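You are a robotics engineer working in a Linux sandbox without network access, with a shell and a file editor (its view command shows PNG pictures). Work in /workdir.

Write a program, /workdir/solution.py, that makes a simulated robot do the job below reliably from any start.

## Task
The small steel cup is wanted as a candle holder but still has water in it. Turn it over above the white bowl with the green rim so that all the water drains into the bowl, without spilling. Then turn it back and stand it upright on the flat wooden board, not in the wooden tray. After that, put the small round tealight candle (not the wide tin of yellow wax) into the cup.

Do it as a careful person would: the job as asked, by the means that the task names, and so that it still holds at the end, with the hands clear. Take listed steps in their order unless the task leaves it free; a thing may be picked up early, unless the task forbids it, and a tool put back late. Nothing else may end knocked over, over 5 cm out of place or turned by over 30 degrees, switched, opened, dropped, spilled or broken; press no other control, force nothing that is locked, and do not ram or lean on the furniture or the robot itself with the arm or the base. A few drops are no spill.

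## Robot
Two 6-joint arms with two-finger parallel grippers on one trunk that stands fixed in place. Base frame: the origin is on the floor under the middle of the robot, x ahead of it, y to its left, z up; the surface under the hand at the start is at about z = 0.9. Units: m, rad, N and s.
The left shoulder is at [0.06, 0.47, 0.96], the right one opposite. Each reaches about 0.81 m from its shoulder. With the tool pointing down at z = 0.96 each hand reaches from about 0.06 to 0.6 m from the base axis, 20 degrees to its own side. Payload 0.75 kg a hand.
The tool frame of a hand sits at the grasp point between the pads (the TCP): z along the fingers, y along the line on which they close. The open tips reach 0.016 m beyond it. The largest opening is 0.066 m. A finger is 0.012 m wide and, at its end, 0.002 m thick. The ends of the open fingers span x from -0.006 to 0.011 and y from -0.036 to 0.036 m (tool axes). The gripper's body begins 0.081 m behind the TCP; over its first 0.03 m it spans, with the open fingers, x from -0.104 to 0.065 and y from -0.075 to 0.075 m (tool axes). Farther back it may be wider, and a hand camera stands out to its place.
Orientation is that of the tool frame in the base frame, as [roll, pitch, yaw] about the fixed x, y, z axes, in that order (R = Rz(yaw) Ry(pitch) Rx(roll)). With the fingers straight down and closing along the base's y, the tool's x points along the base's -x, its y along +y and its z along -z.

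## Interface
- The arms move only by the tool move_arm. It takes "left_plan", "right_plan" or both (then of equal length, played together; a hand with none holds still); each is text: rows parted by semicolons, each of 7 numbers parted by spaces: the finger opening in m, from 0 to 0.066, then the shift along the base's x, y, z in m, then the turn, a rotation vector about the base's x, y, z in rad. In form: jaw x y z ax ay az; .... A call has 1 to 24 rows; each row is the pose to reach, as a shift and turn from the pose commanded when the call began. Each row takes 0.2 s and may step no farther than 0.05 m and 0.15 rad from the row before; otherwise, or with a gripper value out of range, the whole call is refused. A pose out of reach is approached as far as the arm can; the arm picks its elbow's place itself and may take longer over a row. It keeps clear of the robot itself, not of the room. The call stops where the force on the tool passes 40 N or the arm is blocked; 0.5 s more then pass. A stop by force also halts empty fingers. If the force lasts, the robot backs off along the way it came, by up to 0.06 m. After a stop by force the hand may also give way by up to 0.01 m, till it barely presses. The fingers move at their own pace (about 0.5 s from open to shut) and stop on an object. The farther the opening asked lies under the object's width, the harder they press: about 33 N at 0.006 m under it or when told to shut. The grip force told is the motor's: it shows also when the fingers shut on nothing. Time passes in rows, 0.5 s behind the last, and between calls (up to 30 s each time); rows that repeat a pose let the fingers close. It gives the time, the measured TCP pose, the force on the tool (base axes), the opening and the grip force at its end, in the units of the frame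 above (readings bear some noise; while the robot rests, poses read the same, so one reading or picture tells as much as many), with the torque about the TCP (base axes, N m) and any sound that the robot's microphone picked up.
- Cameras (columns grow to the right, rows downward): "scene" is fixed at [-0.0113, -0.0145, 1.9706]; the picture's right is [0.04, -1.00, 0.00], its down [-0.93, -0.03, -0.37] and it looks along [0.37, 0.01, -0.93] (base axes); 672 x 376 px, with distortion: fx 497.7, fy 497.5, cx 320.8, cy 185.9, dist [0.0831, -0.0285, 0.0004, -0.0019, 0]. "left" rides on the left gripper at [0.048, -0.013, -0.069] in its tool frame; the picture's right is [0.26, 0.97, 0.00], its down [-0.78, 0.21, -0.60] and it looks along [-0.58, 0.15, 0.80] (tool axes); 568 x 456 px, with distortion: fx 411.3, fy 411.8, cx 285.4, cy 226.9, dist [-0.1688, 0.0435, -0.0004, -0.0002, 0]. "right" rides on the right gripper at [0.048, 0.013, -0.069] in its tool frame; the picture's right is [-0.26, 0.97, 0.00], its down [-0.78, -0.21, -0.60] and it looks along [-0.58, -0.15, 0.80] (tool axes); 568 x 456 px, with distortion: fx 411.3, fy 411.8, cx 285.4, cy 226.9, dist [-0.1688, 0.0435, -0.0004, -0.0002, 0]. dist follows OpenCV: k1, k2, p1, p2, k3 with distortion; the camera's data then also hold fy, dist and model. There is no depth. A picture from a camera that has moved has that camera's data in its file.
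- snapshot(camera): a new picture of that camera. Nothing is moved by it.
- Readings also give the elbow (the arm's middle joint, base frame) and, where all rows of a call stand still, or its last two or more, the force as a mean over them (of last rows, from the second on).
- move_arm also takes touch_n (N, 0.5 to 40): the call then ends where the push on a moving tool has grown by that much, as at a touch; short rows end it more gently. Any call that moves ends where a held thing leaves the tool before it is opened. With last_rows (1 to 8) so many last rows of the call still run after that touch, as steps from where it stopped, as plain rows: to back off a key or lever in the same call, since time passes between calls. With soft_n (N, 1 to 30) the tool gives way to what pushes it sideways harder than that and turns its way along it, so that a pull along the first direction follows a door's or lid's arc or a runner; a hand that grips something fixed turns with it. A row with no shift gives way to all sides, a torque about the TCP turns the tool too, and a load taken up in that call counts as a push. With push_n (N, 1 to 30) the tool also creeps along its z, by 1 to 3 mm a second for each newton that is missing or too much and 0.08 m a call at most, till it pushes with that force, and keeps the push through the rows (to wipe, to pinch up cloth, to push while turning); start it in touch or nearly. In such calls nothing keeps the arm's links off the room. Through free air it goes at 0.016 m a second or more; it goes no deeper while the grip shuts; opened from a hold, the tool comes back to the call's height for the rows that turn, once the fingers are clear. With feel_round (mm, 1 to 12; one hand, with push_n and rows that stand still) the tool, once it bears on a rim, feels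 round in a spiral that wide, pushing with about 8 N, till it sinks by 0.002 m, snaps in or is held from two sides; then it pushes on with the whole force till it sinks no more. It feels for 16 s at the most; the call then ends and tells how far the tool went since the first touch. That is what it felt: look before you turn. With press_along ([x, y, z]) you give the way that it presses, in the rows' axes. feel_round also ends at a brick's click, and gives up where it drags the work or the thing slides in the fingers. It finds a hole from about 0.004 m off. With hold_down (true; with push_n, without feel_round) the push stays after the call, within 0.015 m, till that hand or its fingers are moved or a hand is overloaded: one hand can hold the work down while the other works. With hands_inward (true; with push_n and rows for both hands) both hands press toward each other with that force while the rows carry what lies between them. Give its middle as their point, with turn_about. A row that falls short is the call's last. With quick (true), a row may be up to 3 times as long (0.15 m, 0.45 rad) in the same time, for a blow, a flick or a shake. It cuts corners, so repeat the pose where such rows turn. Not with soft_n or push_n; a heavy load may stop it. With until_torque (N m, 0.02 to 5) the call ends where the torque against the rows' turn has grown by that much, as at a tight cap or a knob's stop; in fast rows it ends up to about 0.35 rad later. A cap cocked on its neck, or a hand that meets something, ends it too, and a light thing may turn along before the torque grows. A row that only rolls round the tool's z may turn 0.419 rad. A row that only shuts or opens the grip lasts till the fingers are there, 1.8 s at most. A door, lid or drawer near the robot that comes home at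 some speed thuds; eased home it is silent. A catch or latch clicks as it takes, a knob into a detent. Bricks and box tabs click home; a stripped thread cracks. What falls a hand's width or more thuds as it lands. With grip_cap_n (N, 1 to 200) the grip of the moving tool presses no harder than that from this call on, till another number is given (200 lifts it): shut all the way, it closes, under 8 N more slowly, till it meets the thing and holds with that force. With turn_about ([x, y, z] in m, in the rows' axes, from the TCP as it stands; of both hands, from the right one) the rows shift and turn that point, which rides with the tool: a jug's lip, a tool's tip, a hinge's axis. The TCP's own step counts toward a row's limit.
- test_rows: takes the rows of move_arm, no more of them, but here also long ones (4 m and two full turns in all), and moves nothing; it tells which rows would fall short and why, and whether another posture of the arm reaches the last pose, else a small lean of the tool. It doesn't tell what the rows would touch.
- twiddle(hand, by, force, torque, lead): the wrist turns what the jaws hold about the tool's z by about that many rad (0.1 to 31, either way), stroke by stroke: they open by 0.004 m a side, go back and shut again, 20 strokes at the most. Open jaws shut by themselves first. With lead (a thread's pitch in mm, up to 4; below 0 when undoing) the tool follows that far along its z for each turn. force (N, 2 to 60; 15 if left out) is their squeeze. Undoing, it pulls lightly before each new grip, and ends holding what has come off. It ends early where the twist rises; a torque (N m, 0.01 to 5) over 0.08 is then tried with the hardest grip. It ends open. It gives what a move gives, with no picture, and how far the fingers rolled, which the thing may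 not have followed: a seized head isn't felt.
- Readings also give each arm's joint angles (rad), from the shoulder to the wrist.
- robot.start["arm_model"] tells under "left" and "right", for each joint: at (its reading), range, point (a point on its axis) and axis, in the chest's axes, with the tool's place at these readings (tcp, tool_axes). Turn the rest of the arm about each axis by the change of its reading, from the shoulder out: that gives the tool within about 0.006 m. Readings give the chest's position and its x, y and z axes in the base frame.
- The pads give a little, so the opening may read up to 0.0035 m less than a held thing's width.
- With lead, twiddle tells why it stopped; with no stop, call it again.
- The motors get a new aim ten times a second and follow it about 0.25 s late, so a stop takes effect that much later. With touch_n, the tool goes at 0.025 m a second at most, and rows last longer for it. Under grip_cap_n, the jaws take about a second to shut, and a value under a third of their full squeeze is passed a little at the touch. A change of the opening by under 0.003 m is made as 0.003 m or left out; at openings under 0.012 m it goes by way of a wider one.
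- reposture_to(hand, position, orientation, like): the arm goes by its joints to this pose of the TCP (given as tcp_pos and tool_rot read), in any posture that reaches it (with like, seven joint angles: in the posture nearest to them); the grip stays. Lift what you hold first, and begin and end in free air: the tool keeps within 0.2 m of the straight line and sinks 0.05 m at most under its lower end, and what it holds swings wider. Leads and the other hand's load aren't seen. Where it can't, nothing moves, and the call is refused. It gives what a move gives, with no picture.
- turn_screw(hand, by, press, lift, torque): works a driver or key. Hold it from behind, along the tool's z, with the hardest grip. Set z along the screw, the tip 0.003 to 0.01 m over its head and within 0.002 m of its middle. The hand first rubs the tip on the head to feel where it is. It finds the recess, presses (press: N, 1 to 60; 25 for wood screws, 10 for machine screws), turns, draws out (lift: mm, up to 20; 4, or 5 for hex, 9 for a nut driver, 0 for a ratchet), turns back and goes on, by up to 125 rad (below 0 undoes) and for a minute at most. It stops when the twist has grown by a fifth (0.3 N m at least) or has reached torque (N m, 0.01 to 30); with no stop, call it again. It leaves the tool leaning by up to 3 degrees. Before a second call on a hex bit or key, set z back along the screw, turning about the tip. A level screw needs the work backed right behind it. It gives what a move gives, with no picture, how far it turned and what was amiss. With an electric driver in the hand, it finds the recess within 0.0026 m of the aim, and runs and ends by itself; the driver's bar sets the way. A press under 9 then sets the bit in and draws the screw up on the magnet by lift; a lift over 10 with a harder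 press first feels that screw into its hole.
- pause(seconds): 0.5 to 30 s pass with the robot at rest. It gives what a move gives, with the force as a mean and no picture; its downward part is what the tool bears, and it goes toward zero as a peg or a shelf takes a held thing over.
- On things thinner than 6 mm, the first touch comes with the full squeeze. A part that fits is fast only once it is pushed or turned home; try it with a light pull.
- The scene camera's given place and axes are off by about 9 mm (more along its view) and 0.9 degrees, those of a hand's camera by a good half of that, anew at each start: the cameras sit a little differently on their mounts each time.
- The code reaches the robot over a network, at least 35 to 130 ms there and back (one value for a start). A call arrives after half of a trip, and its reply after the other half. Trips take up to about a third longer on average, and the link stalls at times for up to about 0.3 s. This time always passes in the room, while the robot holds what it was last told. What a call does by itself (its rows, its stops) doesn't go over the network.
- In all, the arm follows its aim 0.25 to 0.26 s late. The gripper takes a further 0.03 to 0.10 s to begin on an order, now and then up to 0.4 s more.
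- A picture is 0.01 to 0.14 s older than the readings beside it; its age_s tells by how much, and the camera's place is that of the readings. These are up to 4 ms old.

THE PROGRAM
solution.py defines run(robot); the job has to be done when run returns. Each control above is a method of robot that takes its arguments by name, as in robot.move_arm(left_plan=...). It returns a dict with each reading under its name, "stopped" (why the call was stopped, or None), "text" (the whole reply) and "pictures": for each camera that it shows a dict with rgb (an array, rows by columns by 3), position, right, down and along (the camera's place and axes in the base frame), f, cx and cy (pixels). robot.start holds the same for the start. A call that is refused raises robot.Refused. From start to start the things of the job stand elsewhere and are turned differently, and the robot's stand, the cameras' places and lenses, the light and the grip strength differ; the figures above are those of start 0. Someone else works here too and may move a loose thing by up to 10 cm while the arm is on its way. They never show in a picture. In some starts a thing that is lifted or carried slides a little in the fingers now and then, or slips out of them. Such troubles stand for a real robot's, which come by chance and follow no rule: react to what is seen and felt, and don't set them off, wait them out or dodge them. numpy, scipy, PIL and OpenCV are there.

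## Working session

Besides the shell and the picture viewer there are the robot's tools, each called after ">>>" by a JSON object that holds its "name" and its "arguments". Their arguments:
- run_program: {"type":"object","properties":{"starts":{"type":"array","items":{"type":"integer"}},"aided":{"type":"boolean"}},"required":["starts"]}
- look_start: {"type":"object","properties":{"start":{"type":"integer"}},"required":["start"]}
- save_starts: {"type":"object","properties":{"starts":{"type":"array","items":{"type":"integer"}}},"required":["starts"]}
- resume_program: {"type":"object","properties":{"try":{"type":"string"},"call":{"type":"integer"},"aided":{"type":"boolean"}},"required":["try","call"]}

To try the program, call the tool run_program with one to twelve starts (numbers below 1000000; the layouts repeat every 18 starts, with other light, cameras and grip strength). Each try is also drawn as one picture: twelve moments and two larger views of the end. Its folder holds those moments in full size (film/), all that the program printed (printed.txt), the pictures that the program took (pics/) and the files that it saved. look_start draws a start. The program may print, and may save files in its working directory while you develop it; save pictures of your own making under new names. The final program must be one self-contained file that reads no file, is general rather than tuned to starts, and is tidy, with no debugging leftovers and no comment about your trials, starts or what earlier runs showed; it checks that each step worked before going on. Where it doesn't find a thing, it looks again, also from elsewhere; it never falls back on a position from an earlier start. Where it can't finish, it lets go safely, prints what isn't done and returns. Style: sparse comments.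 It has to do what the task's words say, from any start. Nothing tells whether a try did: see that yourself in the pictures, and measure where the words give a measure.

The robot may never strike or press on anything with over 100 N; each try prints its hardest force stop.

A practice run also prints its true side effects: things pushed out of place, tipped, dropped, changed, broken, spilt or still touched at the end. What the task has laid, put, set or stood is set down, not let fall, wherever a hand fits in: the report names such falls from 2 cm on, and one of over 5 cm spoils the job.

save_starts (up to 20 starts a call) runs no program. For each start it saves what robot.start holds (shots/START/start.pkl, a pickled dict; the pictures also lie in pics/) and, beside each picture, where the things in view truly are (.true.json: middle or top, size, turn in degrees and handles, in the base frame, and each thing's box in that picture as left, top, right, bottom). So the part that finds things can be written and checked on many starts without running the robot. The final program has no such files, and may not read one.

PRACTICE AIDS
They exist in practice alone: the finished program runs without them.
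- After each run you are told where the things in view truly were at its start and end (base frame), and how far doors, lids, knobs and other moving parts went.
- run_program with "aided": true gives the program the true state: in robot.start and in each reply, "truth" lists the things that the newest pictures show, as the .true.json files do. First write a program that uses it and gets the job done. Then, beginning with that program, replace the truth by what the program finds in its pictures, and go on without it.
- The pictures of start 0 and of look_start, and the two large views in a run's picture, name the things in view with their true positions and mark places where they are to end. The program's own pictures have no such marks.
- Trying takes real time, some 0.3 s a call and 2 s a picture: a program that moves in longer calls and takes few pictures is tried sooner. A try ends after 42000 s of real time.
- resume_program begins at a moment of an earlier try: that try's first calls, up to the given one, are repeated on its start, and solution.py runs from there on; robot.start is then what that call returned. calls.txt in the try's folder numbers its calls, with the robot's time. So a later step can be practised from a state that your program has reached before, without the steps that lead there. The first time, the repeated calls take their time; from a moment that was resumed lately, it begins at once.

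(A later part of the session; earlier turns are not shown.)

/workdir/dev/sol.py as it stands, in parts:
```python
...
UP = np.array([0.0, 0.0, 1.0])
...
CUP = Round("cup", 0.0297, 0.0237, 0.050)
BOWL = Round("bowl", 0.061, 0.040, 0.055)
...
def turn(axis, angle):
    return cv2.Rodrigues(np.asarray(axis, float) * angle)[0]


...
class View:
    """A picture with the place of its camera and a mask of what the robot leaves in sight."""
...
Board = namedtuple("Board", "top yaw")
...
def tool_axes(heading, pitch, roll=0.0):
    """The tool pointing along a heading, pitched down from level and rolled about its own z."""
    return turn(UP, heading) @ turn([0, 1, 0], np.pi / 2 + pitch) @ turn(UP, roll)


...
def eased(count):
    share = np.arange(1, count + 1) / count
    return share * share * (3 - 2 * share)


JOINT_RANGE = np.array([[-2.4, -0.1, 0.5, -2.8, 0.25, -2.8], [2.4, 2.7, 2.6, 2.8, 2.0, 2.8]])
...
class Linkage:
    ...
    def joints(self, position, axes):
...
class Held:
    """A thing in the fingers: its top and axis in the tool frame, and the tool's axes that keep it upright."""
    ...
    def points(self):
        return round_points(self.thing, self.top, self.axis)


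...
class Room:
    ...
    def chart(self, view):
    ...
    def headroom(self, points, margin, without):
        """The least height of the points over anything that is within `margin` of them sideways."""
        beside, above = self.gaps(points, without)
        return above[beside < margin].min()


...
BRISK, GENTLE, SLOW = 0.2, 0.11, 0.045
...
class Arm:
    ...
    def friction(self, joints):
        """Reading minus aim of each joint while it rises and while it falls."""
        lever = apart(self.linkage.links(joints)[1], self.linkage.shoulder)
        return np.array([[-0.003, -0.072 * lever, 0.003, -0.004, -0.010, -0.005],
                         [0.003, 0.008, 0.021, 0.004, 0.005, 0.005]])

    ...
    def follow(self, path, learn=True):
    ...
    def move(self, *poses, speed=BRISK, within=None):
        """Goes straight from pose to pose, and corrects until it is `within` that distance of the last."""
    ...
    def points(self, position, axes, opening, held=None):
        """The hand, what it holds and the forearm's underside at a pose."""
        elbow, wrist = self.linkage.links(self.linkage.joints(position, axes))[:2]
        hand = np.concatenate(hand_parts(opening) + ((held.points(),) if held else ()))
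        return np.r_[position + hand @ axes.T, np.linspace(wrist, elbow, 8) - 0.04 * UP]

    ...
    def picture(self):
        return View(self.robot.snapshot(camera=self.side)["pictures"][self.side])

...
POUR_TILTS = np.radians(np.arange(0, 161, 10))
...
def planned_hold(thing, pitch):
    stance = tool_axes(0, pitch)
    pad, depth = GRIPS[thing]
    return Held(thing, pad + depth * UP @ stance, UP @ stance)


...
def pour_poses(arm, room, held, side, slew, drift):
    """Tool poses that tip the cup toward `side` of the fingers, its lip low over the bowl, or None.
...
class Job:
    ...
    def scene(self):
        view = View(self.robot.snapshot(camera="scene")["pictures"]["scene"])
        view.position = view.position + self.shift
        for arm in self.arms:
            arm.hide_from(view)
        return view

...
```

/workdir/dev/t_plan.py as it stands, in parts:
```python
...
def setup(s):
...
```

View /tmp/m1.png

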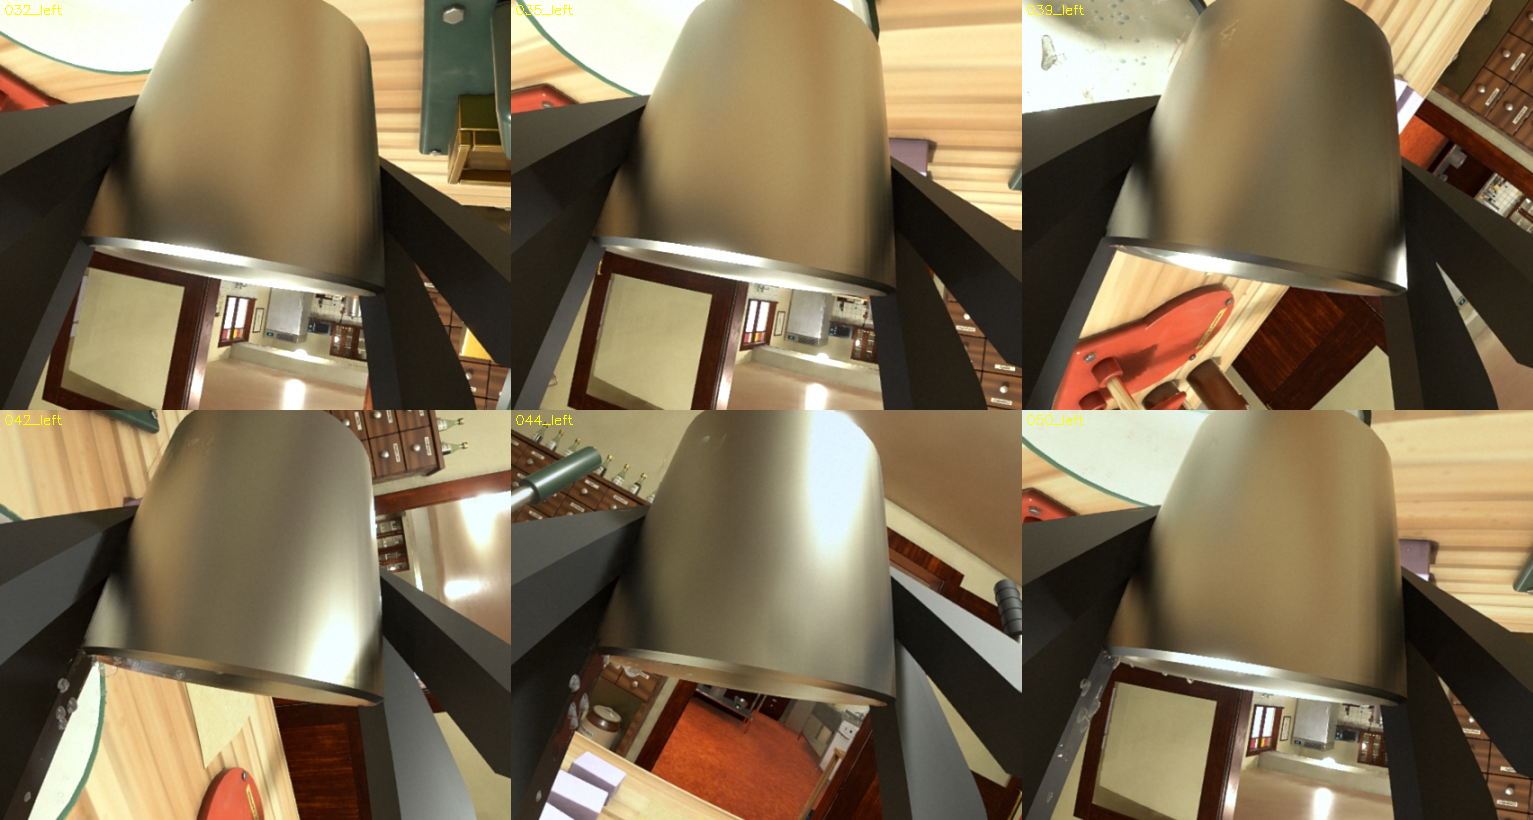

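View /tmp/m2.png

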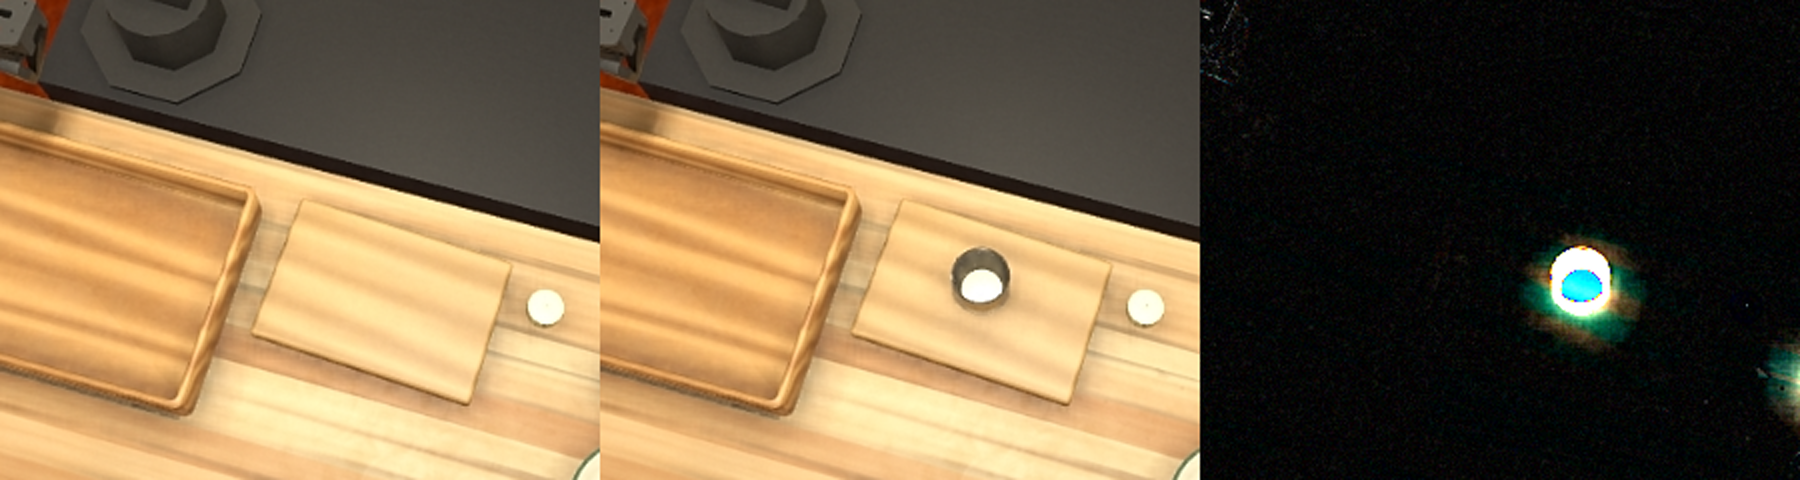

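```bash
cd /workdir/runs/008_start11/pics; python3 - <<'E'
import cv2,numpy as np
a=cv2.imread('004_scene.png');b=cv2.imread('070_scene.png')
d=np.clip(np.abs(a.astype(int)-b)*8,0,255).astype(np.uint8)
o=np.hstack([x[200:376,350:560] for x in (a,b,d)])
cv2.imwrite('/tmp/m2.png',cv2.resize(o,None,fx=3,fy=3,interpolation=cv2.INTER_CUBIC))
a=cv2.imread('039_left.png');b=cv2.imread('042_left.png');c=cv2.imread('044_left.png')
cv2.imwrite('/tmp/m1.png',cv2.resize(np.hstack([a[:,:300],b[:,:300],c[:,:300]]),None,fx=2,fy=2,interpolation=cv2.INTER_CUBIC))
E
cat ../../008_start3/log.txt | cut -c1-220
```

```text
[1 3s] move l to [ 300.  470. 1160.] err [-1.5  1.7  6. ] rot 1.0 w 66.1
[2 3s] calibrate True [ 3.9 -4.2 -1.4]
[3 3s] calibrate True [-4.6  2.1  2.8]
[4 3s] notice board True [ 408. -183.  920.] true [0.417, -0.165, 0.91] tilt 0
[4 3s] notice bowl True [448.  94. 955.] true [0.458, 0.113, 0.928] tilt 0
[4 3s] notice cup True [456. 240. 950.] true [0.467, 0.26, 0.925] tilt 0
[4 3s] notice tealight True [276.  12. 915.] true [0.285, 0.027, 0.91] tilt 0
[6 3s] notice bowl True [448.  94. 955.] true [0.458, 0.113, 0.928] tilt 0
[6 3s] notice cup True [456. 240. 950.] true [0.467, 0.26, 0.925] tilt 0
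[6 3s] PICK left cup pitch 45 slew -60
[7 10s] grip (0.066,) w 66.1 at [ 298.5  471.9 1165.5]
[9 16s] move l to [456. 307. 996.] err [-2.  -1.  -1.5] rot 1.2 w 66.1
[10 16s] fit cup [454. 264. 933.] off [ -2.1  24.3 -17.5] axis [-0.6 -2.9] sup 0.89 shown 0.65 true [0.467, 0.26, 0.925] tilt 0
[13 19s] move l to [454. 301. 953.] err [ 1.7 -1.6 -0.1] rot 0.4 w 66.1 within 0.004
[14 19s] fit cup [451. 260. 935.] off [-2.6 -4.3  2.1] axis [-2.1 -4.7] sup 0.83 shown 1.00 true [0.467, 0.26, 0.925] tilt 0
[15 22s] move l to [452. 284. 918.] err [-0.5  1.8 -0.6] rot 0.4 w 66.1 within 0.002
[16 22s] fit cup [450. 257. 937.] off [-1. -3.  2.] axis [-1.7 -1.4] sup 0.83 shown 1.00 true [0.467, 0.26, 0.925] tilt 0
[19 25s] move l to [451. 257. 920.] err [0.2 0.1 0.8] rot 0.6 w 66.1 within 0.002
[20 26s] grip (0, 200) w 50.0 at [450.5 257.9 919.9]
[21 28s] move l to [450. 258. 945.] err [-3.6 -1.7 -5.6] rot 1.2 w 50.0
[22 28s] fit cup [446. 253. 957.] off [-1.2 -2.   1.2] axis [-1.8 -3.2] sup 0.92 shown 0.64 true [0.458, 0.256, 0.945] tilt 1
[22 28s] check_hold top [-14.2  -1.2 -11.4] pitch 45 w 50.0
[24 35s] move l to [ 335.   85. 1040.] err [-5.  -0.8 -1.1] rot 1.8 w 50.0
[25 35s] fit cup [ 332.   82. 1057.] off [ 1.5 -0.2  0. ] axis [ 0.3 -0.3] sup 0.90 shown 0.61 true [0.336, 0.089, 1.032] tilt 7
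[25 35s] check_hold top [-15.   -0.2 -10.6] pitch 45 w 50.0
[26 35s] fit bowl [419. 129. 935.] off [-29.   35.2 -20.3] axis [12.1  2.6] sup 0.59 shown 0.40 true [0.458, 0.113, 0.928] tilt 0
[28 42s] move l to [ 300.  470. 1160.] err [0.  4.5 4. ] rot 0.7 w 50.0
[29 43s] grip (0.066,) w 66.1 at [ 300.5 -469.9 1158.5]
[30 43s] notice bowl True [448.  94. 955.] true [0.458, 0.113, 0.928] tilt 0
[31 52s] move l to [ 426.  205. 1040.] err [-1.9 -2.3 -0.4] rot 1.4 w 50.0
[32 52s] fit cup [ 425.  201. 1058.] off [-1.8 -0.6  0.7] axis [-2.2 -0.3] sup 0.90 shown 0.62 true [0.43, 0.208, 1.034] tilt 7
[32 52s] check_hold top [-14.6  -1.7 -11.9] pitch 45 w 50.0
[33 52s] fit bowl [522.  12. 957.] off [ 73.9 -82.3   1.7] axis [-2.4 -4.3] sup 0.60 shown 1.00 true [0.458, 0.113, 0.928] tilt 0
[34 58s] move l to [ 300.  470. 1160.] err [ 2.   2.1 -2.2] rot 0.8 w 49.3
[35 58s] grip (0.066,) w 66.1 at [ 300.5 -469.9 1158.5]
[36 58s] notice bowl True [448.  94. 955.] true [0.458, 0.113, 0.928] tilt 0
[37 66s] move l to [ 426.  205. 1040.] err [-3.2 -1.3  3.1] rot 0.8 w 49.3
[38 66s] fit cup [ 425.  202. 1063.] off [2.2 0.6 1.2] axis [0.3 0. ] sup 0.92 shown 0.62 true [0.428, 0.209, 1.039] tilt 7
[38 66s] check_hold top [-16.6  -0.  -11.6] pitch 45 w 49.3
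[39 66s] fit bowl [465. 109. 941.] off [ 16.8  14.6 -13.9] axis [-2.4 -2.9] sup 0.94 shown 0.35 true [0.458, 0.113, 0.928] tilt 0
[39 66s] register [12.7  9.5  0. ]
[42 71s] move l to [ 455.  145. 1009.] err [-2.9 -1.2 -0.8] rot 1.4 w 49.3 within 0.005
[43 71s] fit bowl [462. 112. 951.] off [ 1.1  8.4 -4.2] axis [-2.4 -1.5] sup 0.95 shown 0.33 true [0.458, 0.113, 0.928] tilt 0
[43 71s] register [11.4 16.5  0. ]
[44 73s] move l to [ 454.  152. 1009.] err [-1.6 -0.3  2.1] rot 1.8 w 49.3 within 0.005
[46 77s] POUR 55 read centre [ 471.3  157.2 1009.9] tilt 55 true [0.469, 0.166, 0.999] tilt 50 bowl [459.4 110.5 955. ] true [0.458, 0.113, 0.928] tilt 0 q [-52.3  59.6  72.5  45.5  65.8  -2.2]
[48 82s] POUR 105 read centre [ 468.4  131.6 1031.9] tilt 105 true [0.472, 0.151, 1.014] tilt 100 bowl [459.4 110.5 955. ] true [0.458, 0.113, 0.928] tilt 0 q [-62.1  44.1  64.6  79.4  88.9  12.5]
[50 86s] POUR 160 read centre [ 452.7   99.  1163.2] tilt 160 true [0.47, 0.125, 1.148] tilt 155 bowl [459.4 110.5 955. ] true [0.458, 0.113, 0.928] tilt 0 q [-62.1  42.   63.9 120.8  99.8  49.1]
[54 97s] fit cup [ 458.  156. 1033.] off [-0.1  0.1  7. ] axis [-0.1  0.1] sup 0.94 shown 0.55 true [0.462, 0.166, 1.008] tilt 7
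[54 97s] check_hold top [-21.4  -0.  -16.7] pitch 45 w 47.6
[55 97s] notice board True [ 420. -167.  920.] true [0.417, -0.165, 0.91] tilt 0
[56 104s] move l to [ 410. -138. 1028.] err [-5.2 15.6 -7.8] rot 1.0 w 47.6
[57 104s] fit cup [ 405. -126. 1047.] off [-1.  -0.1 -0. ] axis [-0.7 -1.3] sup 0.88 shown 0.57 true [0.413, -0.12, 1.026] tilt 7
[57 104s] check_hold top [-21.  -1. -17.] pitch 45 w 47.6
[60 108s] move l to [ 411. -138.  955.] err [ 0.3 -1.4  1.1] rot 0.3 w 47.6 within 0.004
[64 112s] lower True z 941.6 bottom 918.5
[65 113s] grip (0.066,) w 65.5 at [ 412.5 -139.6  937.4]
[66 115s] move l to [ 394. -111.  998.] err [-0.2  0.7  2.8] rot 0.7 w 65.5
[67 115s] fit cup [ 415. -142.  967.] off [ 3.3  1.  -1.8] axis [-5.3 -4.2] sup 0.88 shown 0.81 true [0.423, -0.137, 0.945] tilt 0
[69 122s] move l to [ 300.  470. 1160.] err [2.3 6.7 7.2] rot 1.6 w 65.5
[70 122s] notice board True [ 418. -168.  920.] true [0.417, -0.165, 0.91] tilt 0
[70 122s] notice cup True [ 426. -136.  970.] true [0.423, -0.137, 0.945] tilt 0
[71 122s] notice cup True [ 426. -136.  970.] true [0.423, -0.137, 0.945] tilt 0
[71 122s] notice tealight True [288.  28. 915.] true [0.285, 0.027, 0.91] tilt 0
[71 122s] PICK right tealight pitch 80 slew 0
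[72 125s] grip (0.066,) w 66.1 at [ 300.5 -469.9 1158.4]
[74 131s] move r to [274.  -3. 995.] err [ 0.3  0.6 -0.3] rot 0.4 w 66.1
[75 131s] fit tealight [279.  28. 923.] off [-9.2 -0.   8.4] axis [ 3.  -0.4] sup 0.91 shown 1.00 true [0.285, 0.027, 0.91] tilt 0
[76 132s] move r to [277.  21. 968.] err [ 1.6 -2.9  0.5] rot 0.5 w 66.1 within 0.004
[77 132s] fit tealight [280.  27. 924.] off [ 0.7 -0.9  0.4] axis [ 2.9 -0.7] sup 0.83 shown 1.00 true [0.285, 0.027, 0.91] tilt 0
[81 137s] move r to [281.  28. 948.] err [1.5 0.8 0.1] rot 0.4 w 66.1 within 0.002
[82 137s] fit tealight [281.  27. 923.] off [ 1.3 -0.3 -0.7] axis [ 2.8 -0.3] sup 0.83 shown 1.00 true [0.285, 0.027, 0.91] tilt 0
[83 138s] move r to [282.  28. 934.] err [-0.7  0.5  0.6] rot 0.3 w 66.1 within 0.002
[84 141s] grip (0, 12) w 36.7 at [281.7  28.  931.9]
[85 142s] move r to [282.  28. 957.] err [-0.2  2.6  0.2] rot 0.6 w 36.7
[86 142s] fit tealight [279.  29. 948.] off [-1.3 -0.2 -0.7] axis [ 3.4 -0.6] sup 0.85 shown 0.75 true [0.283, 0.03, 0.934] tilt 1
[86 142s] check_hold top [3.7 1.1 9.1] pitch 80 w 36.7
[87 146s] move r to [ 387. -172. 1035.] err [-1.2  2.4  0.9] rot 0.2 w 36.7
[88 146s] fit tealight [ 384. -171. 1026.] off [ 0.  -0.3 -0.3] axis [0.5 0.3] sup 0.85 shown 0.77 true [0.389, -0.171, 1.014] tilt 3
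[88 146s] check_hold top [4.  0.9 9.4] pitch 80 w 36.7
[89 146s] fit cup [ 408. -142.  984.] off [-17.5  -6.6  14.3] axis [ 0.9 -1. ] sup 0.85 shown 0.30 true [0.423, -0.137, 0.945] tilt 0
[91 149s] move r to [ 411. -141. 1034.] err [ 0.7 -0.1  0.7] rot 0.3 w 36.7 within 0.002
[92 149s] fit cup [ 418. -134.  980.] off [ 9.3  8.4 -4.5] axis [ 0.4 -5.1] sup 0.81 shown 0.63 true [0.423, -0.137, 0.945] tilt 0
[93 150s] grip (0.066,) w 65.5 at [ 303.   477.2 1168.1]
[94 154s] STOPPED stopped in row 11 (right hand): the held thing left the tool; the commanded pose is now the measured one clock: 154.1
left_tcp_pos: [0.3031, 0.4772, 1.168]
left_tool_rot: [3.135, 0.005, -3.113]
left_wrist_force: [-1.9, 0.0, -3.1]
left_wrist_torque: [0.02, -0.4, 0.04]
left_grip_width: 0.0655
left_gripper_force: 0.0
left_joint angles: [-0.024, -0.323, 0.0, 1.539, -0.009, 1.922, 0.0]
left_elbow: [0.0211, 
[94 154s] HEARD heard: thud
stopped in row 11 (right hand): the held thing left the tool; the co
[94 154s] move TROUBLE the right arm stopped: stopped in row 11 (right hand): the held thing left the tool; the commanded pose is now the measured one
[94 154s] END
```

View /tmp/m2.png

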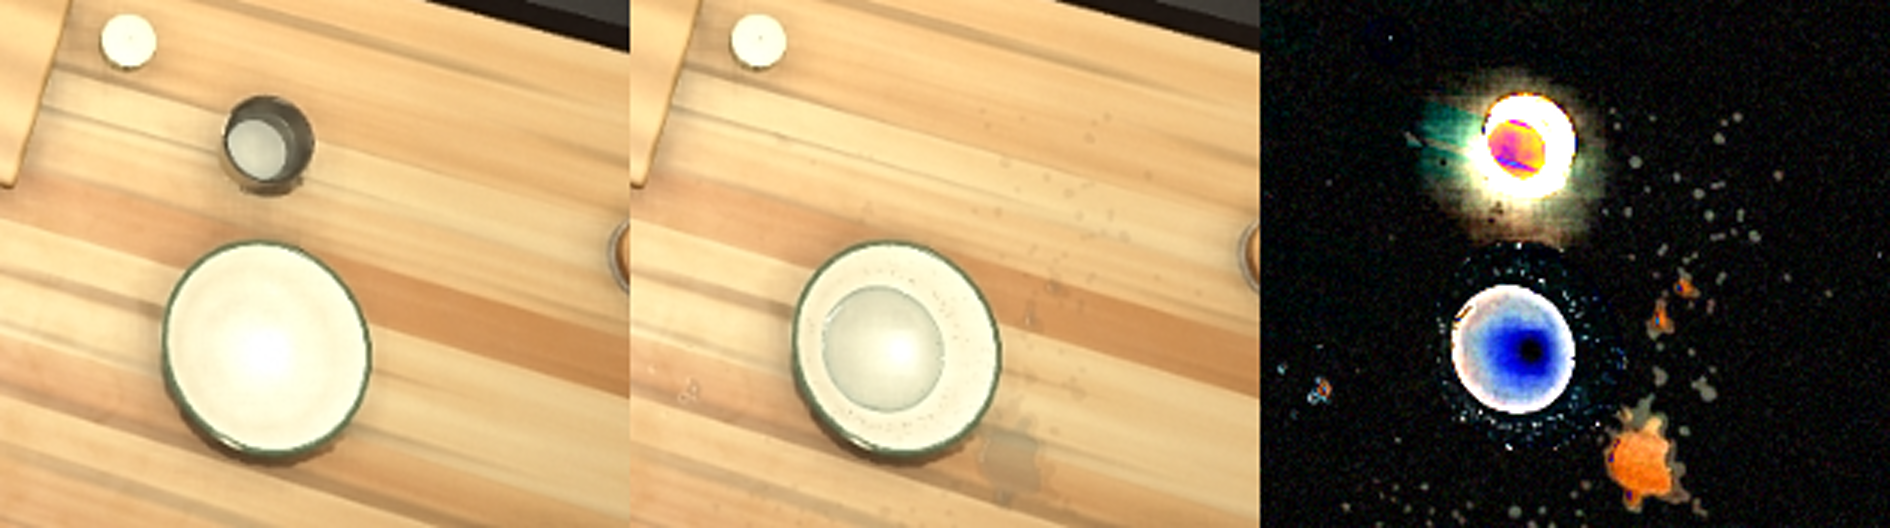

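View /tmp/m1.png

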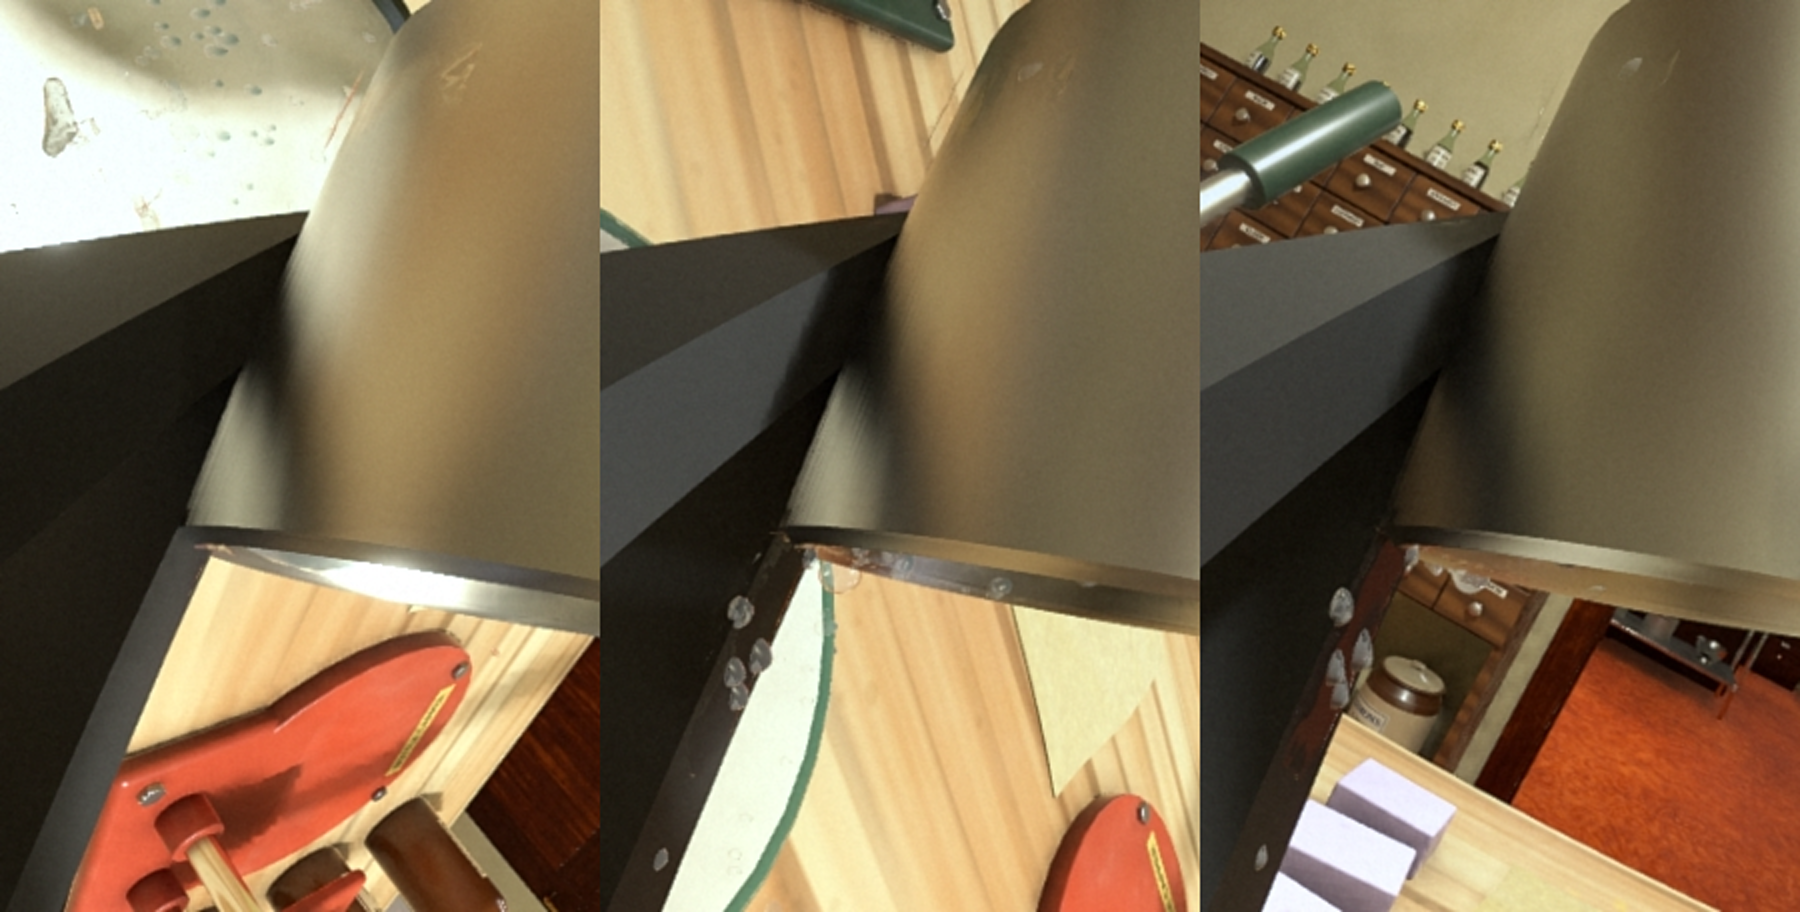

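```bash
cd /workdir/dev; python3 - <<'E'
import pickle,json
d=pickle.load(open('../runs/008_start11/log.pkl','rb'))
for n,p,t in d['scenes'][0:1]+d['scenes'][4:5]:
    for x in t:
        if any(k in x['name'] for k in('cup','bowl','tealight','board')): print(n,x)
s=pickle.load(open('../shots/11/start.pkl','rb'));print(s.keys())
E
cat t_plan.py; sed -n 28,45p ../runs/008_start11/calls.txt; head -c 600 ../runs/008_start11/pics/035_left.json
```

```text
4 {'name': 'steel cup', 'centre': [0.362, 0.153, 0.925], 'size': [0.06, 0.06, 0.05], 'yaw': 11.0, 'tilt': 0, 'foot_top_z': [0.9, 0.95]}
4 {'name': 'soup bowl', 'centre': [0.491, 0.176, 0.928], 'size': [0.13, 0.124, 0.056], 'yaw': 4.0, 'tilt': 0, 'foot_top_z': [0.9, 0.956]}
4 {'name': 'dry cheese board', 'centre': [0.348, -0.115, 0.91], 'size': [0.24, 0.16, 0.02], 'yaw': 87.0, 'tilt': 0, 'foot_top_z': [0.9, 0.92]}
4 {'name': 'tealight', 'centre': [0.312, 0.052, 0.91], 'size': [0.038, 0.038, 0.02], 'yaw': 174.0, 'tilt': 0, 'foot_top_z': [0.9, 0.92]}
4 {'name': 'open board wax tin', 'centre': [0.59, -0.679, 0.912], 'size': [0.08, 0.08, 0.024], 'yaw': -90.0, 'tilt': 0, 'foot_top_z': [0.9, 0.923]}
58 {'name': 'steel cup', 'centre': [0.34, -0.118, 0.945], 'size': [0.06, 0.06, 0.05], 'yaw': -39.0, 'tilt': 0, 'foot_top_z': [0.92, 0.97]}
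58 {'name': 'soup bowl', 'centre': [0.491, 0.176, 0.928], 'size': [0.13, 0.124, 0.056], 'yaw': 4.0, 'tilt': 0, 'foot_top_z': [0.9, 0.956]}
58 {'name': 'dry cheese board', 'centre': [0.348, -0.115, 0.91], 'size': [0.24, 0.16, 0.02], 'yaw': 87.0, 'tilt': 0, 'foot_top_z': [0.9, 0.92]}
58 {'name': 'tealight', 'centre': [0.312, 0.052, 0.91], 'size': [0.038, 0.038, 0.02], 'yaw': 174.0, 'tilt': 0, 'foot_top_z': [0.9, 0.92]}
58 {'name': 'open board wax tin', 'centre': [0.59, -0.679, 0.912], 'size': [0.08, 0.08, 0.024], 'yaw': -90.0, 'tilt': 0, 'foot_top_z': [0.9, 0.923]}
dict_keys(['stopped', 'text', 'clock', 'left_tcp_pos', 'left_tool_rot', 'left_wrist_force', 'left_wrist_torque', 'left_grip_width', 'left_gripper_force', 'left_joint angles', 'left_elbow', 'right_tcp_pos', 'right_tool_rot', 'right_wrist_force', 'right_wrist_torque', 'right_grip_width', 'right_gripper_force', 'right_joint angles', 'right_elbow', 'chest position', 'chest axes', 'pictures', 'arm_model'])
from t_scene import *
class Rb: pass
def setup(s):
    d=pickle.load(open(f'/workdir/shots/{s}/start.pkl','rb'));T={t['name']:t for t in json.load(open(f'/workdir/shots/{s}/pics/000_scene.true.json'))['things']}
    rb=Rb();rb.start=d;arms=[S.Arm(rb,'left'),S.Arm(rb,'right')];v=S.View(d['pictures']['scene'])
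    for a in arms:a.hide_from(v)
    r=S.Room()
    for n,th in N.items():
        F=[p for p in S.find_round(v,th) if S.apart(p,T[n]['centre'])<0.04]
        r.tops[th]=F[0] if F else np.r_[T[n]['centre'][:2],0.9+th.height]
    b=T['dry cheese board'];r.board=S.find_board(v) or S.Board(np.r_[b['centre'][:2],0.92],np.radians(b['yaw']));r.chart(v)
    r.shift(np.r_[(np.array(T['soup bowl']['centre'])-r.tops[S.BOWL])[:2],0])
    return arms,r
if __name__=='__main__':
  for s in range(18):
    arms,r=setup(s);t0=time.time()
    for a in arms:
        line=''
        for p in(45,50,55,60,65):
            h=S.planned_hold(S.CUP,np.radians(p));g=S.best_heading(a,r,h,r.tops[S.CUP])
            if g.cost==np.inf: continue
            po=S.best_pour(a,r,h);b=S.board_spot(a,r,h,arms[1]);re=S.relay_spot(a,r,h,arms[a is arms[0]])
            line+=f' {p}: g{g.cost:.1f} p{po.cost:.1f} b{b.cost:.1f} r{re.cost:.1f} |'
        if line:print(s,a.side[0],line,round(time.time()-t0))
28 35.2 s snapshot
29 35.6 s snapshot
30 38.0 s move_arm
31 38.0 s snapshot
32 39.6 s move_arm
33 43.8 s move_arm
34 43.8 s snapshot
35 48.8 s move_arm
36 48.8 s snapshot
37 52.2 s move_arm
38 52.2 s snapshot
39 54.8 s pause
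40 60.1 s move_arm
41 63.1 s move_arm
42 63.1 s snapshot
43 63.5 s snapshot
44 69.8 s move_arm
45 69.8 s snapshot
{"position": [0.4045, 0.2613, 1.0325], "right": [0.3845, 0.9057, -0.1785], "down": [0.3121, 0.0545, 0.9485], "along": [0.8688, -0.4204, -0.2617], "f": 411.3, "cx": 285.4, "cy": 226.9, "fy": 411.8, "dist": [-0.1688, 0.0435, -0.0004, -0.0002, 0], "model": "radial", "age_s": 0.139}
```

```bash
cd /workdir/dev; cat > t_side.py <<'E'
from t_plan import *
np.set_printoptions(precision=0,suppress=True,linewidth=200)
arms,r=setup(11);a=arms[0]
for p in (45,50,60):
  h=S.planned_hold(S.CUP,np.radians(p))
  for side in (20,30,40,50,58,70):
    for drift in(0.2,0.7):
        S.JOINT_RANGE[1,4]=3
        po=S.pour_poses(a,r,h,-np.radians(side),np.radians(14),drift)
        if po is None: print(p,side,drift,None);continue
        toward=S.turn(S.UP,-np.radians(side))[:,0];lip=h.top+S.CUP.radius*toward@h.stance
        print(p,side,drift,'lip',np.array([(x+R@lip)[2]*1000-955 for x,R in po[1:]])[4:13:1],'flex',np.degrees([a.linkage.joints(*q)[4] for q in po[1:]])[[6,9,10,12,14,16]])
E
python3 t_side.py; python3 -c "
import pickle;s=pickle.load(open('/workdir/shots/11/start.pkl','rb'));print(s['arm_model']['left']['range'])"
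```

```text
45 20 0.2 None
45 20 0.7 None
45 30 0.2 lip [56. 49. 42. 35. 31. 30. 30. 33. 49.] flex [61. 46. 47. 57. 69. 83.]
45 30 0.7 None
45 40 0.2 lip [56. 49. 41. 35. 31. 30. 30. 35. 55.] flex [52. 41. 44. 56. 69. 82.]
45 40 0.7 lip [56. 49. 41. 35. 31. 30. 31. 37. 59.] flex [ 82.  98. 103. 111. 114. 113.]
45 50 0.2 lip [56. 49. 42. 35. 31. 31. 34. 45. 66.] flex [43. 38. 43. 56. 69. 80.]
45 50 0.7 lip [56. 49. 42. 35. 31. 31. 34. 45. 66.] flex [ 74.  89.  93. 102. 106. 106.]
45 58 0.2 lip [56. 50. 42. 36. 32. 34. 44. 66. 80.] flex [36. 37. 43. 57. 70. 81.]
45 58 0.7 lip [56. 50. 42. 36. 32. 34. 44. 66. 80.] flex [ 68.  82.  87.  95. 100. 101.]
45 70 0.2 lip [56. 49. 42. 38. 42. 56. 67. 78. 88.] flex [28. 39. 45. 61. 74. 82.]
45 70 0.7 lip [56. 49. 42. 38. 42. 56. 67. 78. 88.] flex [60. 75. 80. 88. 93. 94.]
50 20 0.2 None
50 20 0.7 None
50 30 0.2 None
50 30 0.7 None
50 40 0.2 lip [56. 49. 41. 35. 31. 30. 32. 46. 77.] flex [52. 42. 46. 59. 72. 85.]
50 40 0.7 lip [56. 49. 41. 35. 31. 30. 32. 46. 77.] flex [ 86. 102. 107. 114. 115. 113.]
50 50 0.2 lip [56. 49. 42. 35. 31. 32. 38. 53. 78.] flex [44. 40. 46. 60. 73. 85.]
50 50 0.7 lip [56. 49. 42. 35. 31. 32. 38. 53. 78.] flex [ 79.  93.  97. 105. 108. 108.]
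50 58 0.2 lip [56. 50. 42. 36. 34. 40. 60. 70. 85.] flex [38. 40. 45. 61. 74. 85.]
50 58 0.7 lip [56. 50. 42. 36. 34. 40. 60. 70. 85.] flex [ 73.  87.  92.  99. 103. 103.]
50 70 0.2 lip [56. 49. 43. 41. 47. 59. 70. 82. 93.] flex [30. 41. 48. 64. 78. 86.]
50 70 0.7 lip [56. 49. 43. 41. 47. 59. 70. 82. 93.] flex [64. 79. 84. 91. 97. 98.]
60 20 0.2 None
60 20 0.7 None
60 30 0.2 None
60 30 0.7 None
60 40 0.2 None
60 40 0.7 None
60 50 0.2 lip [ 56.  49.  42.  35.  34.  41.  62.  77. 102.] flex [44. 45. 51. 66. 80. 93.]
60 50 0.7 lip [ 56.  49.  42.  35.  34.  41.  62.  77. 102.] flex [ 88. 101. 105. 110. 112. 111.]
60 58 0.2 lip [56. 50. 42. 37. 40. 56. 68. 80. 95.] flex [40. 44. 51. 68. 82. 94.]
60 58 0.7 lip [56. 50. 42. 37. 40. 56. 68. 80. 95.] flex [ 82.  95.  99. 105. 108. 108.]
60 70 0.2 lip [ 56.  49.  43.  43.  51.  64.  76.  89. 104.] flex [34. 45. 53. 70. 85. 95.]
60 70 0.7 lip [ 56.  49.  43.  43.  51.  64.  76.  89. 104.] flex [ 73.  87.  91.  98. 103. 104.]
[[-3.05433, 3.05433], [-1.81514, 1.22173], [0.0, 0.0], [0.03491, 3.10669], [-3.05433, 3.05433], [-1.8326, 2.19911], [-3.05433, 3.05433]]
```

```bash
cd /workdir/dev; cat > exp_pour.py <<'E'

import pickle as _pk
def run(robot):
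    P = dict(PARAMS)
    d = _pk.load(open('/workdir/shots/11/start.pkl','rb'))
    class Rb:
        start = {**d, **robot.start}
        def __getattr__(s,k): return getattr(robot,k)
    job = Job(Rb()); arm = job.arms[0]; room = job.room
    v = View(d['pictures']['scene'])
    room.board = Board(np.array([.348,-.115,.92]), 1.52); room.tops[BOWL] = np.array([.4894,.1831,.955]); room.chart(v)
    room.low[:] = 1; room.tall[:] = 1
    arm.jaw = 0; arm.aim = arm.joints - arm.friction(arm.joints).mean(0)
    held = arm.held = Held(CUP, np.array([-.0124,0,-.0132]), UP @ tool_axes(0, np.radians(50)))
    side, slew, drift = -np.radians(P['side']), np.radians(14), 0.45
    bowl = room.tops[BOWL]; toward = turn(UP, side)[:, 0]; lip = held.top + CUP.radius * toward @ held.stance
    poses = []
    for tilt in POUR_TILTS:
        tipped = turn(np.cross(UP, toward), tilt) @ held.stance
        heading = turn(UP, arm.linkage.heading(bowl) + slew - (1 - drift) * np.arctan2(tipped[1, 2], tipped[0, 2]))
        axes = heading @ tipped
        lead = np.interp(np.degrees(tilt), [0, 85, 130], [P['lead'], P['lead'], -0.012])
        position = bowl + lead * heading @ toward - axes @ lip
        position += UP * (bowl[2] + P['gap'] - (position + held.points() @ axes.T)[:, 2].min())
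        position += UP * max(0.02 - room.headroom(arm.points(position, axes, 2 * CUP.radius), 0.02, CUP), 0)
        poses.append((position, axes))
    heights = np.array([position[2] for position, _ in poses])
    heights = np.maximum(heights, ndimage.gaussian_filter1d(heights, 1, mode="nearest"))
    poses = [(np.r_[p[:2], h], a) for (p, a), h in zip(poses, heights)]
    print('lip', [round((p + a @ lip)[2] * 1000 - 955) for p, a in poses])
    arm.move(poses[0], speed=GENTLE, within=0.004)
    path = CubicSpline(POUR_TILTS, [arm.linkage.joints(*pose) for pose in poses])
    for tilts in P['legs']:
        arm.follow(path(np.radians(tilts)))
    robot.pause(seconds=1.5)
    arm.picture()
    arm.follow(path(np.radians(160 - 160 * eased(24))))
    arm.move((np.array([.36,.42,1.08]), arm.axes))
    robot.snapshot(camera='scene')
E
cat > mkexp.sh <<'E'
#!/bin/sh
cd /workdir/dev; cat parts/*.py > sol.py; (cat sol.py; echo "PARAMS=$2"; cat $1) > ../solution.py
E
cat > wet.py <<'E'
import sys,cv2,glob,numpy as np
rows=[]
for r in sys.argv[1:]:
    a=cv2.imread('/workdir/runs/008_start11/pics/004_scene.png');b=cv2.imread(sorted(glob.glob(r+'/pics/*scene.png'))[-1])
    d=np.clip(np.abs(a.astype(int)-b)*8,0,255).astype(np.uint8)
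    rows.append(np.vstack([x[200:376,350:560] for x in (b,d)]))
cv2.imwrite('/tmp/m2.png',cv2.resize(np.hstack(rows),None,fx=2,fy=2,interpolation=cv2.INTER_CUBIC))
E
chmod +x mkexp.sh; ./mkexp.sh exp_pour.py "dict(side=45,lead=0.016,gap=0.008,legs=[[2,6,11,17,23,30,37,44,51,58,65,72,79,86,93,100,106,111,115,118],[120,124,129,134,139,144,149,153,157,160]])"
```

```text
(no output)
```

>>> {"name": "resume_program", "arguments": {"try": "008_start11", "call": 32}}

```text
start 11: the program ran to its end; ended at 65 s after 12 calls; force stops 0; side effects: dredger is still touched; picture: runs/009_start11/film.png
truly, at the start (base frame, m): steel cup middle [0.362, 0.153, 0.925], turned 11.0 degrees; soup bowl middle [0.491, 0.176, 0.928], turned 4.0 degrees; dry cheese board middle [0.348, -0.115, 0.91], turned 87.0 degrees; tealight middle [0.312, 0.052, 0.91], turned 174.0 degrees; market tray middle [0.4, -0.449, 0.93], turned 90.0 degrees; felt waxing pad middle [0.36, 0.421, 0.925], turned 97.0 degrees; open board wax tin middle [0.59, -0.679, 0.912], turned -90.0 degrees; cider bottle middle [0.66, -0.29, 0.988], turned 92.0 degrees
truly, at the end (base frame, m): steel cup middle [0.356, 0.416, 1.076], turned 6.0 degrees; soup bowl middle [0.491, 0.176, 0.928], turned 4.0 degrees; dry cheese board middle [0.348, -0.115, 0.91], turned 87.0 degrees; tealight middle [0.312, 0.052, 0.91], turned 174.0 degrees; felt waxing pad middle [0.36, 0.421, 0.925], turned 97.0 degrees; comfrey packet middle [0.48, 0.52, 0.909], turned 86.0 degrees; market tray middle [0.4, -0.449, 0.93], turned 90.0 degrees; soap press lever middle [0.701, 0.4, 1.113], turned to -0.0 degrees (shut 0.0, open 53.0); open board wax tin middle [0.59, -0.679, 0.912], turned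 -90.0 degrees; rough soap blank middle [0.71, 0.22, 0.915], turned 85.0 degrees; cider bottle middle [0.66, -0.29, 0.988], turned 92.0 degrees
truly, parts that move: soap press lever turns from 0 (shut) to 53 (open) degrees: -0 at the start, -0 to -0 on the way, -0 at the end; bottle capper lever turns from 0 (shut) to 53 (open) degrees: -0 at the start, -0 to -0 on the way, -0 at the end
lip [59, 56, 53, 48, 44, 39, 34, 30, 25, 22, 25, 37, 63, 106, 125, 149, 174]
```

```bash
cd /workdir/dev; python3 wet.py ../runs/009_start11
```

```text
(no output)
```

View /tmp/m2.png

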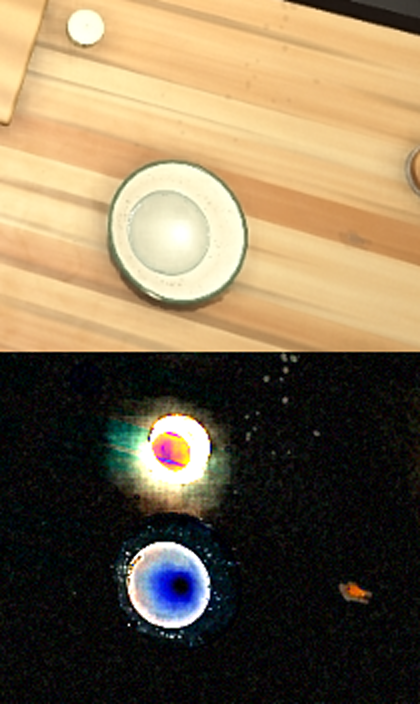

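```bash
cd /workdir/dev; ./mkexp.sh exp_pour.py "dict(side=45,lead=0.034,gap=0.008,legs=[[2,6,11,17,23,30,37,44,51,58,65,72,79,86,93,100,106,111,115,118],[120,124,129,134,139,144,149,153,157,160]])"
```

```text
(no output)
```

>>> {"name": "resume_program", "arguments": {"try": "008_start11", "call": 32}}

```text
start 11: the program ran to its end; ended at 65 s after 12 calls; force stops 0; side effects: dredger is still touched; picture: runs/010_start11/film.png
truly, at the start (base frame, m): steel cup middle [0.362, 0.153, 0.925], turned 11.0 degrees; soup bowl middle [0.491, 0.176, 0.928], turned 4.0 degrees; dry cheese board middle [0.348, -0.115, 0.91], turned 87.0 degrees; tealight middle [0.312, 0.052, 0.91], turned 174.0 degrees; market tray middle [0.4, -0.449, 0.93], turned 90.0 degrees; felt waxing pad middle [0.36, 0.421, 0.925], turned 97.0 degrees; open board wax tin middle [0.59, -0.679, 0.912], turned -90.0 degrees; cider bottle middle [0.66, -0.29, 0.988], turned 92.0 degrees
truly, at the end (base frame, m): steel cup middle [0.357, 0.416, 1.088], turned 4.0 degrees; soup bowl middle [0.491, 0.176, 0.928], turned 4.0 degrees; dry cheese board middle [0.348, -0.115, 0.91], turned 87.0 degrees; tealight middle [0.312, 0.052, 0.91], turned 174.0 degrees; felt waxing pad middle [0.36, 0.421, 0.925], turned 97.0 degrees; comfrey packet middle [0.48, 0.52, 0.909], turned 86.0 degrees; market tray middle [0.4, -0.449, 0.93], turned 90.0 degrees; soap press lever middle [0.701, 0.4, 1.113], turned to -0.0 degrees (shut 0.0, open 53.0); open board wax tin middle [0.59, -0.679, 0.912], turned -90.0 degrees; rough soap blank middle [0.71, 0.22, 0.915], turned 85.0 degrees; cider bottle middle [0.66, -0.29, 0.988], turned 92.0 degrees
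truly, parts that move: bottle capper lever turns from 0 (shut) to 53 (open) degrees: -0 at the start, -0 to -0 on the way, -0 at the end; soap press lever turns from 0 (shut) to 53 (open) degrees: -0 at the start, -0 to -0 on the way, -0 at the end
lip [59, 56, 53, 48, 44, 39, 34, 30, 25, 22, 24, 33, 56, 106, 125, 149, 174]
```

```bash
cd /workdir/dev; ./mkexp.sh exp_pour.py "dict(side=45,lead=-0.002,gap=0.008,legs=[[2,6,11,17,23,30,37,44,51,58,65,72,79,86,93,100,106,111,115,118],[120,124,129,134,139,144,149,153,157,160]])"
```

```text
(no output)
```

>>> {"name": "resume_program", "arguments": {"try": "008_start11", "call": 32}}

```text
start 11: the program ran to its end; ended at 65 s after 12 calls; force stops 0; side effects: dredger is still touched; picture: runs/011_start11/film.png
truly, at the start (base frame, m): steel cup middle [0.362, 0.153, 0.925], turned 11.0 degrees; soup bowl middle [0.491, 0.176, 0.928], turned 4.0 degrees; dry cheese board middle [0.348, -0.115, 0.91], turned 87.0 degrees; tealight middle [0.312, 0.052, 0.91], turned 174.0 degrees; market tray middle [0.4, -0.449, 0.93], turned 90.0 degrees; felt waxing pad middle [0.36, 0.421, 0.925], turned 97.0 degrees; open board wax tin middle [0.59, -0.679, 0.912], turned -90.0 degrees; cider bottle middle [0.66, -0.29, 0.988], turned 92.0 degrees
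truly, at the end (base frame, m): steel cup middle [0.356, 0.416, 1.076], turned 3.0 degrees; soup bowl middle [0.491, 0.176, 0.928], turned 4.0 degrees; dry cheese board middle [0.348, -0.115, 0.91], turned 87.0 degrees; tealight middle [0.312, 0.052, 0.91], turned 174.0 degrees; felt waxing pad middle [0.36, 0.421, 0.925], turned 97.0 degrees; comfrey packet middle [0.48, 0.52, 0.909], turned 86.0 degrees; market tray middle [0.4, -0.449, 0.93], turned 90.0 degrees; soap press lever middle [0.701, 0.4, 1.113], turned to -0.0 degrees (shut 0.0, open 53.0); open board wax tin middle [0.59, -0.679, 0.912], turned -90.0 degrees; rough soap blank middle [0.71, 0.22, 0.915], turned 85.0 degrees; cider bottle middle [0.66, -0.29, 0.988], turned 92.0 degrees
truly, parts that move: bottle capper lever turns from 0 (shut) to 53 (open) degrees: -0 at the start, -0 to -0 on the way, -0 at the end; soap press lever turns from 0 (shut) to 53 (open) degrees: -0 at the start, -0 to -0 on the way, -0 at the end
lip [59, 56, 53, 48, 44, 39, 34, 30, 25, 22, 25, 41, 73, 106, 125, 149, 174]
```

```bash
cd /workdir/dev; ./mkexp.sh exp_pour.py "dict(side=62,lead=0.016,gap=0.008,legs=[[2,6,11,17,23,30,37,44,51,58,65,72,79,86,93,100,106,111,115,118],[120,124,129,134,139,144,149,153,157,160]])"
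```

```text
(no output)
```

>>> {"name": "resume_program", "arguments": {"try": "008_start11", "call": 32}}

```text
start 11: the program ran to its end; ended at 64 s after 11 calls; force stops 0; side effects: dredger is still touched; picture: runs/012_start11/film.png
truly, at the start (base frame, m): steel cup middle [0.362, 0.153, 0.925], turned 11.0 degrees; soup bowl middle [0.491, 0.176, 0.928], turned 4.0 degrees; dry cheese board middle [0.348, -0.115, 0.91], turned 87.0 degrees; tealight middle [0.312, 0.052, 0.91], turned 174.0 degrees; market tray middle [0.4, -0.449, 0.93], turned 90.0 degrees; felt waxing pad middle [0.36, 0.421, 0.925], turned 97.0 degrees; open board wax tin middle [0.59, -0.679, 0.912], turned -90.0 degrees; cider bottle middle [0.66, -0.29, 0.988], turned 92.0 degrees
truly, at the end (base frame, m): steel cup middle [0.357, 0.417, 1.086], turned 4.0 degrees; soup bowl middle [0.491, 0.176, 0.928], turned 4.0 degrees; dry cheese board middle [0.348, -0.115, 0.91], turned 87.0 degrees; tealight middle [0.312, 0.052, 0.91], turned 174.0 degrees; felt waxing pad middle [0.36, 0.421, 0.925], turned 97.0 degrees; comfrey packet middle [0.48, 0.52, 0.909], turned 86.0 degrees; market tray middle [0.4, -0.449, 0.93], turned 90.0 degrees; soap press lever middle [0.701, 0.4, 1.113], turned to -0.0 degrees (shut 0.0, open 53.0); open board wax tin middle [0.59, -0.679, 0.912], turned -90.0 degrees; cider bottle middle [0.66, -0.29, 0.988], turned 92.0 degrees
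truly, parts that move: bottle capper lever turns from 0 (shut) to 53 (open) degrees: -0 at the start, -0 to -0 on the way, -0 at the end; soap press lever turns from 0 (shut) to 53 (open) degrees: -0 at the start, -0 to -0 on the way, -0 at the end
lip [59, 56, 54, 51, 47, 42, 37, 33, 31, 34, 46, 71, 83, 103, 125, 150, 176]
```

```bash
cd /workdir/dev; python3 wet.py ../runs/009_start11 ../runs/01[012]_start11
```

```text
(no output)
```

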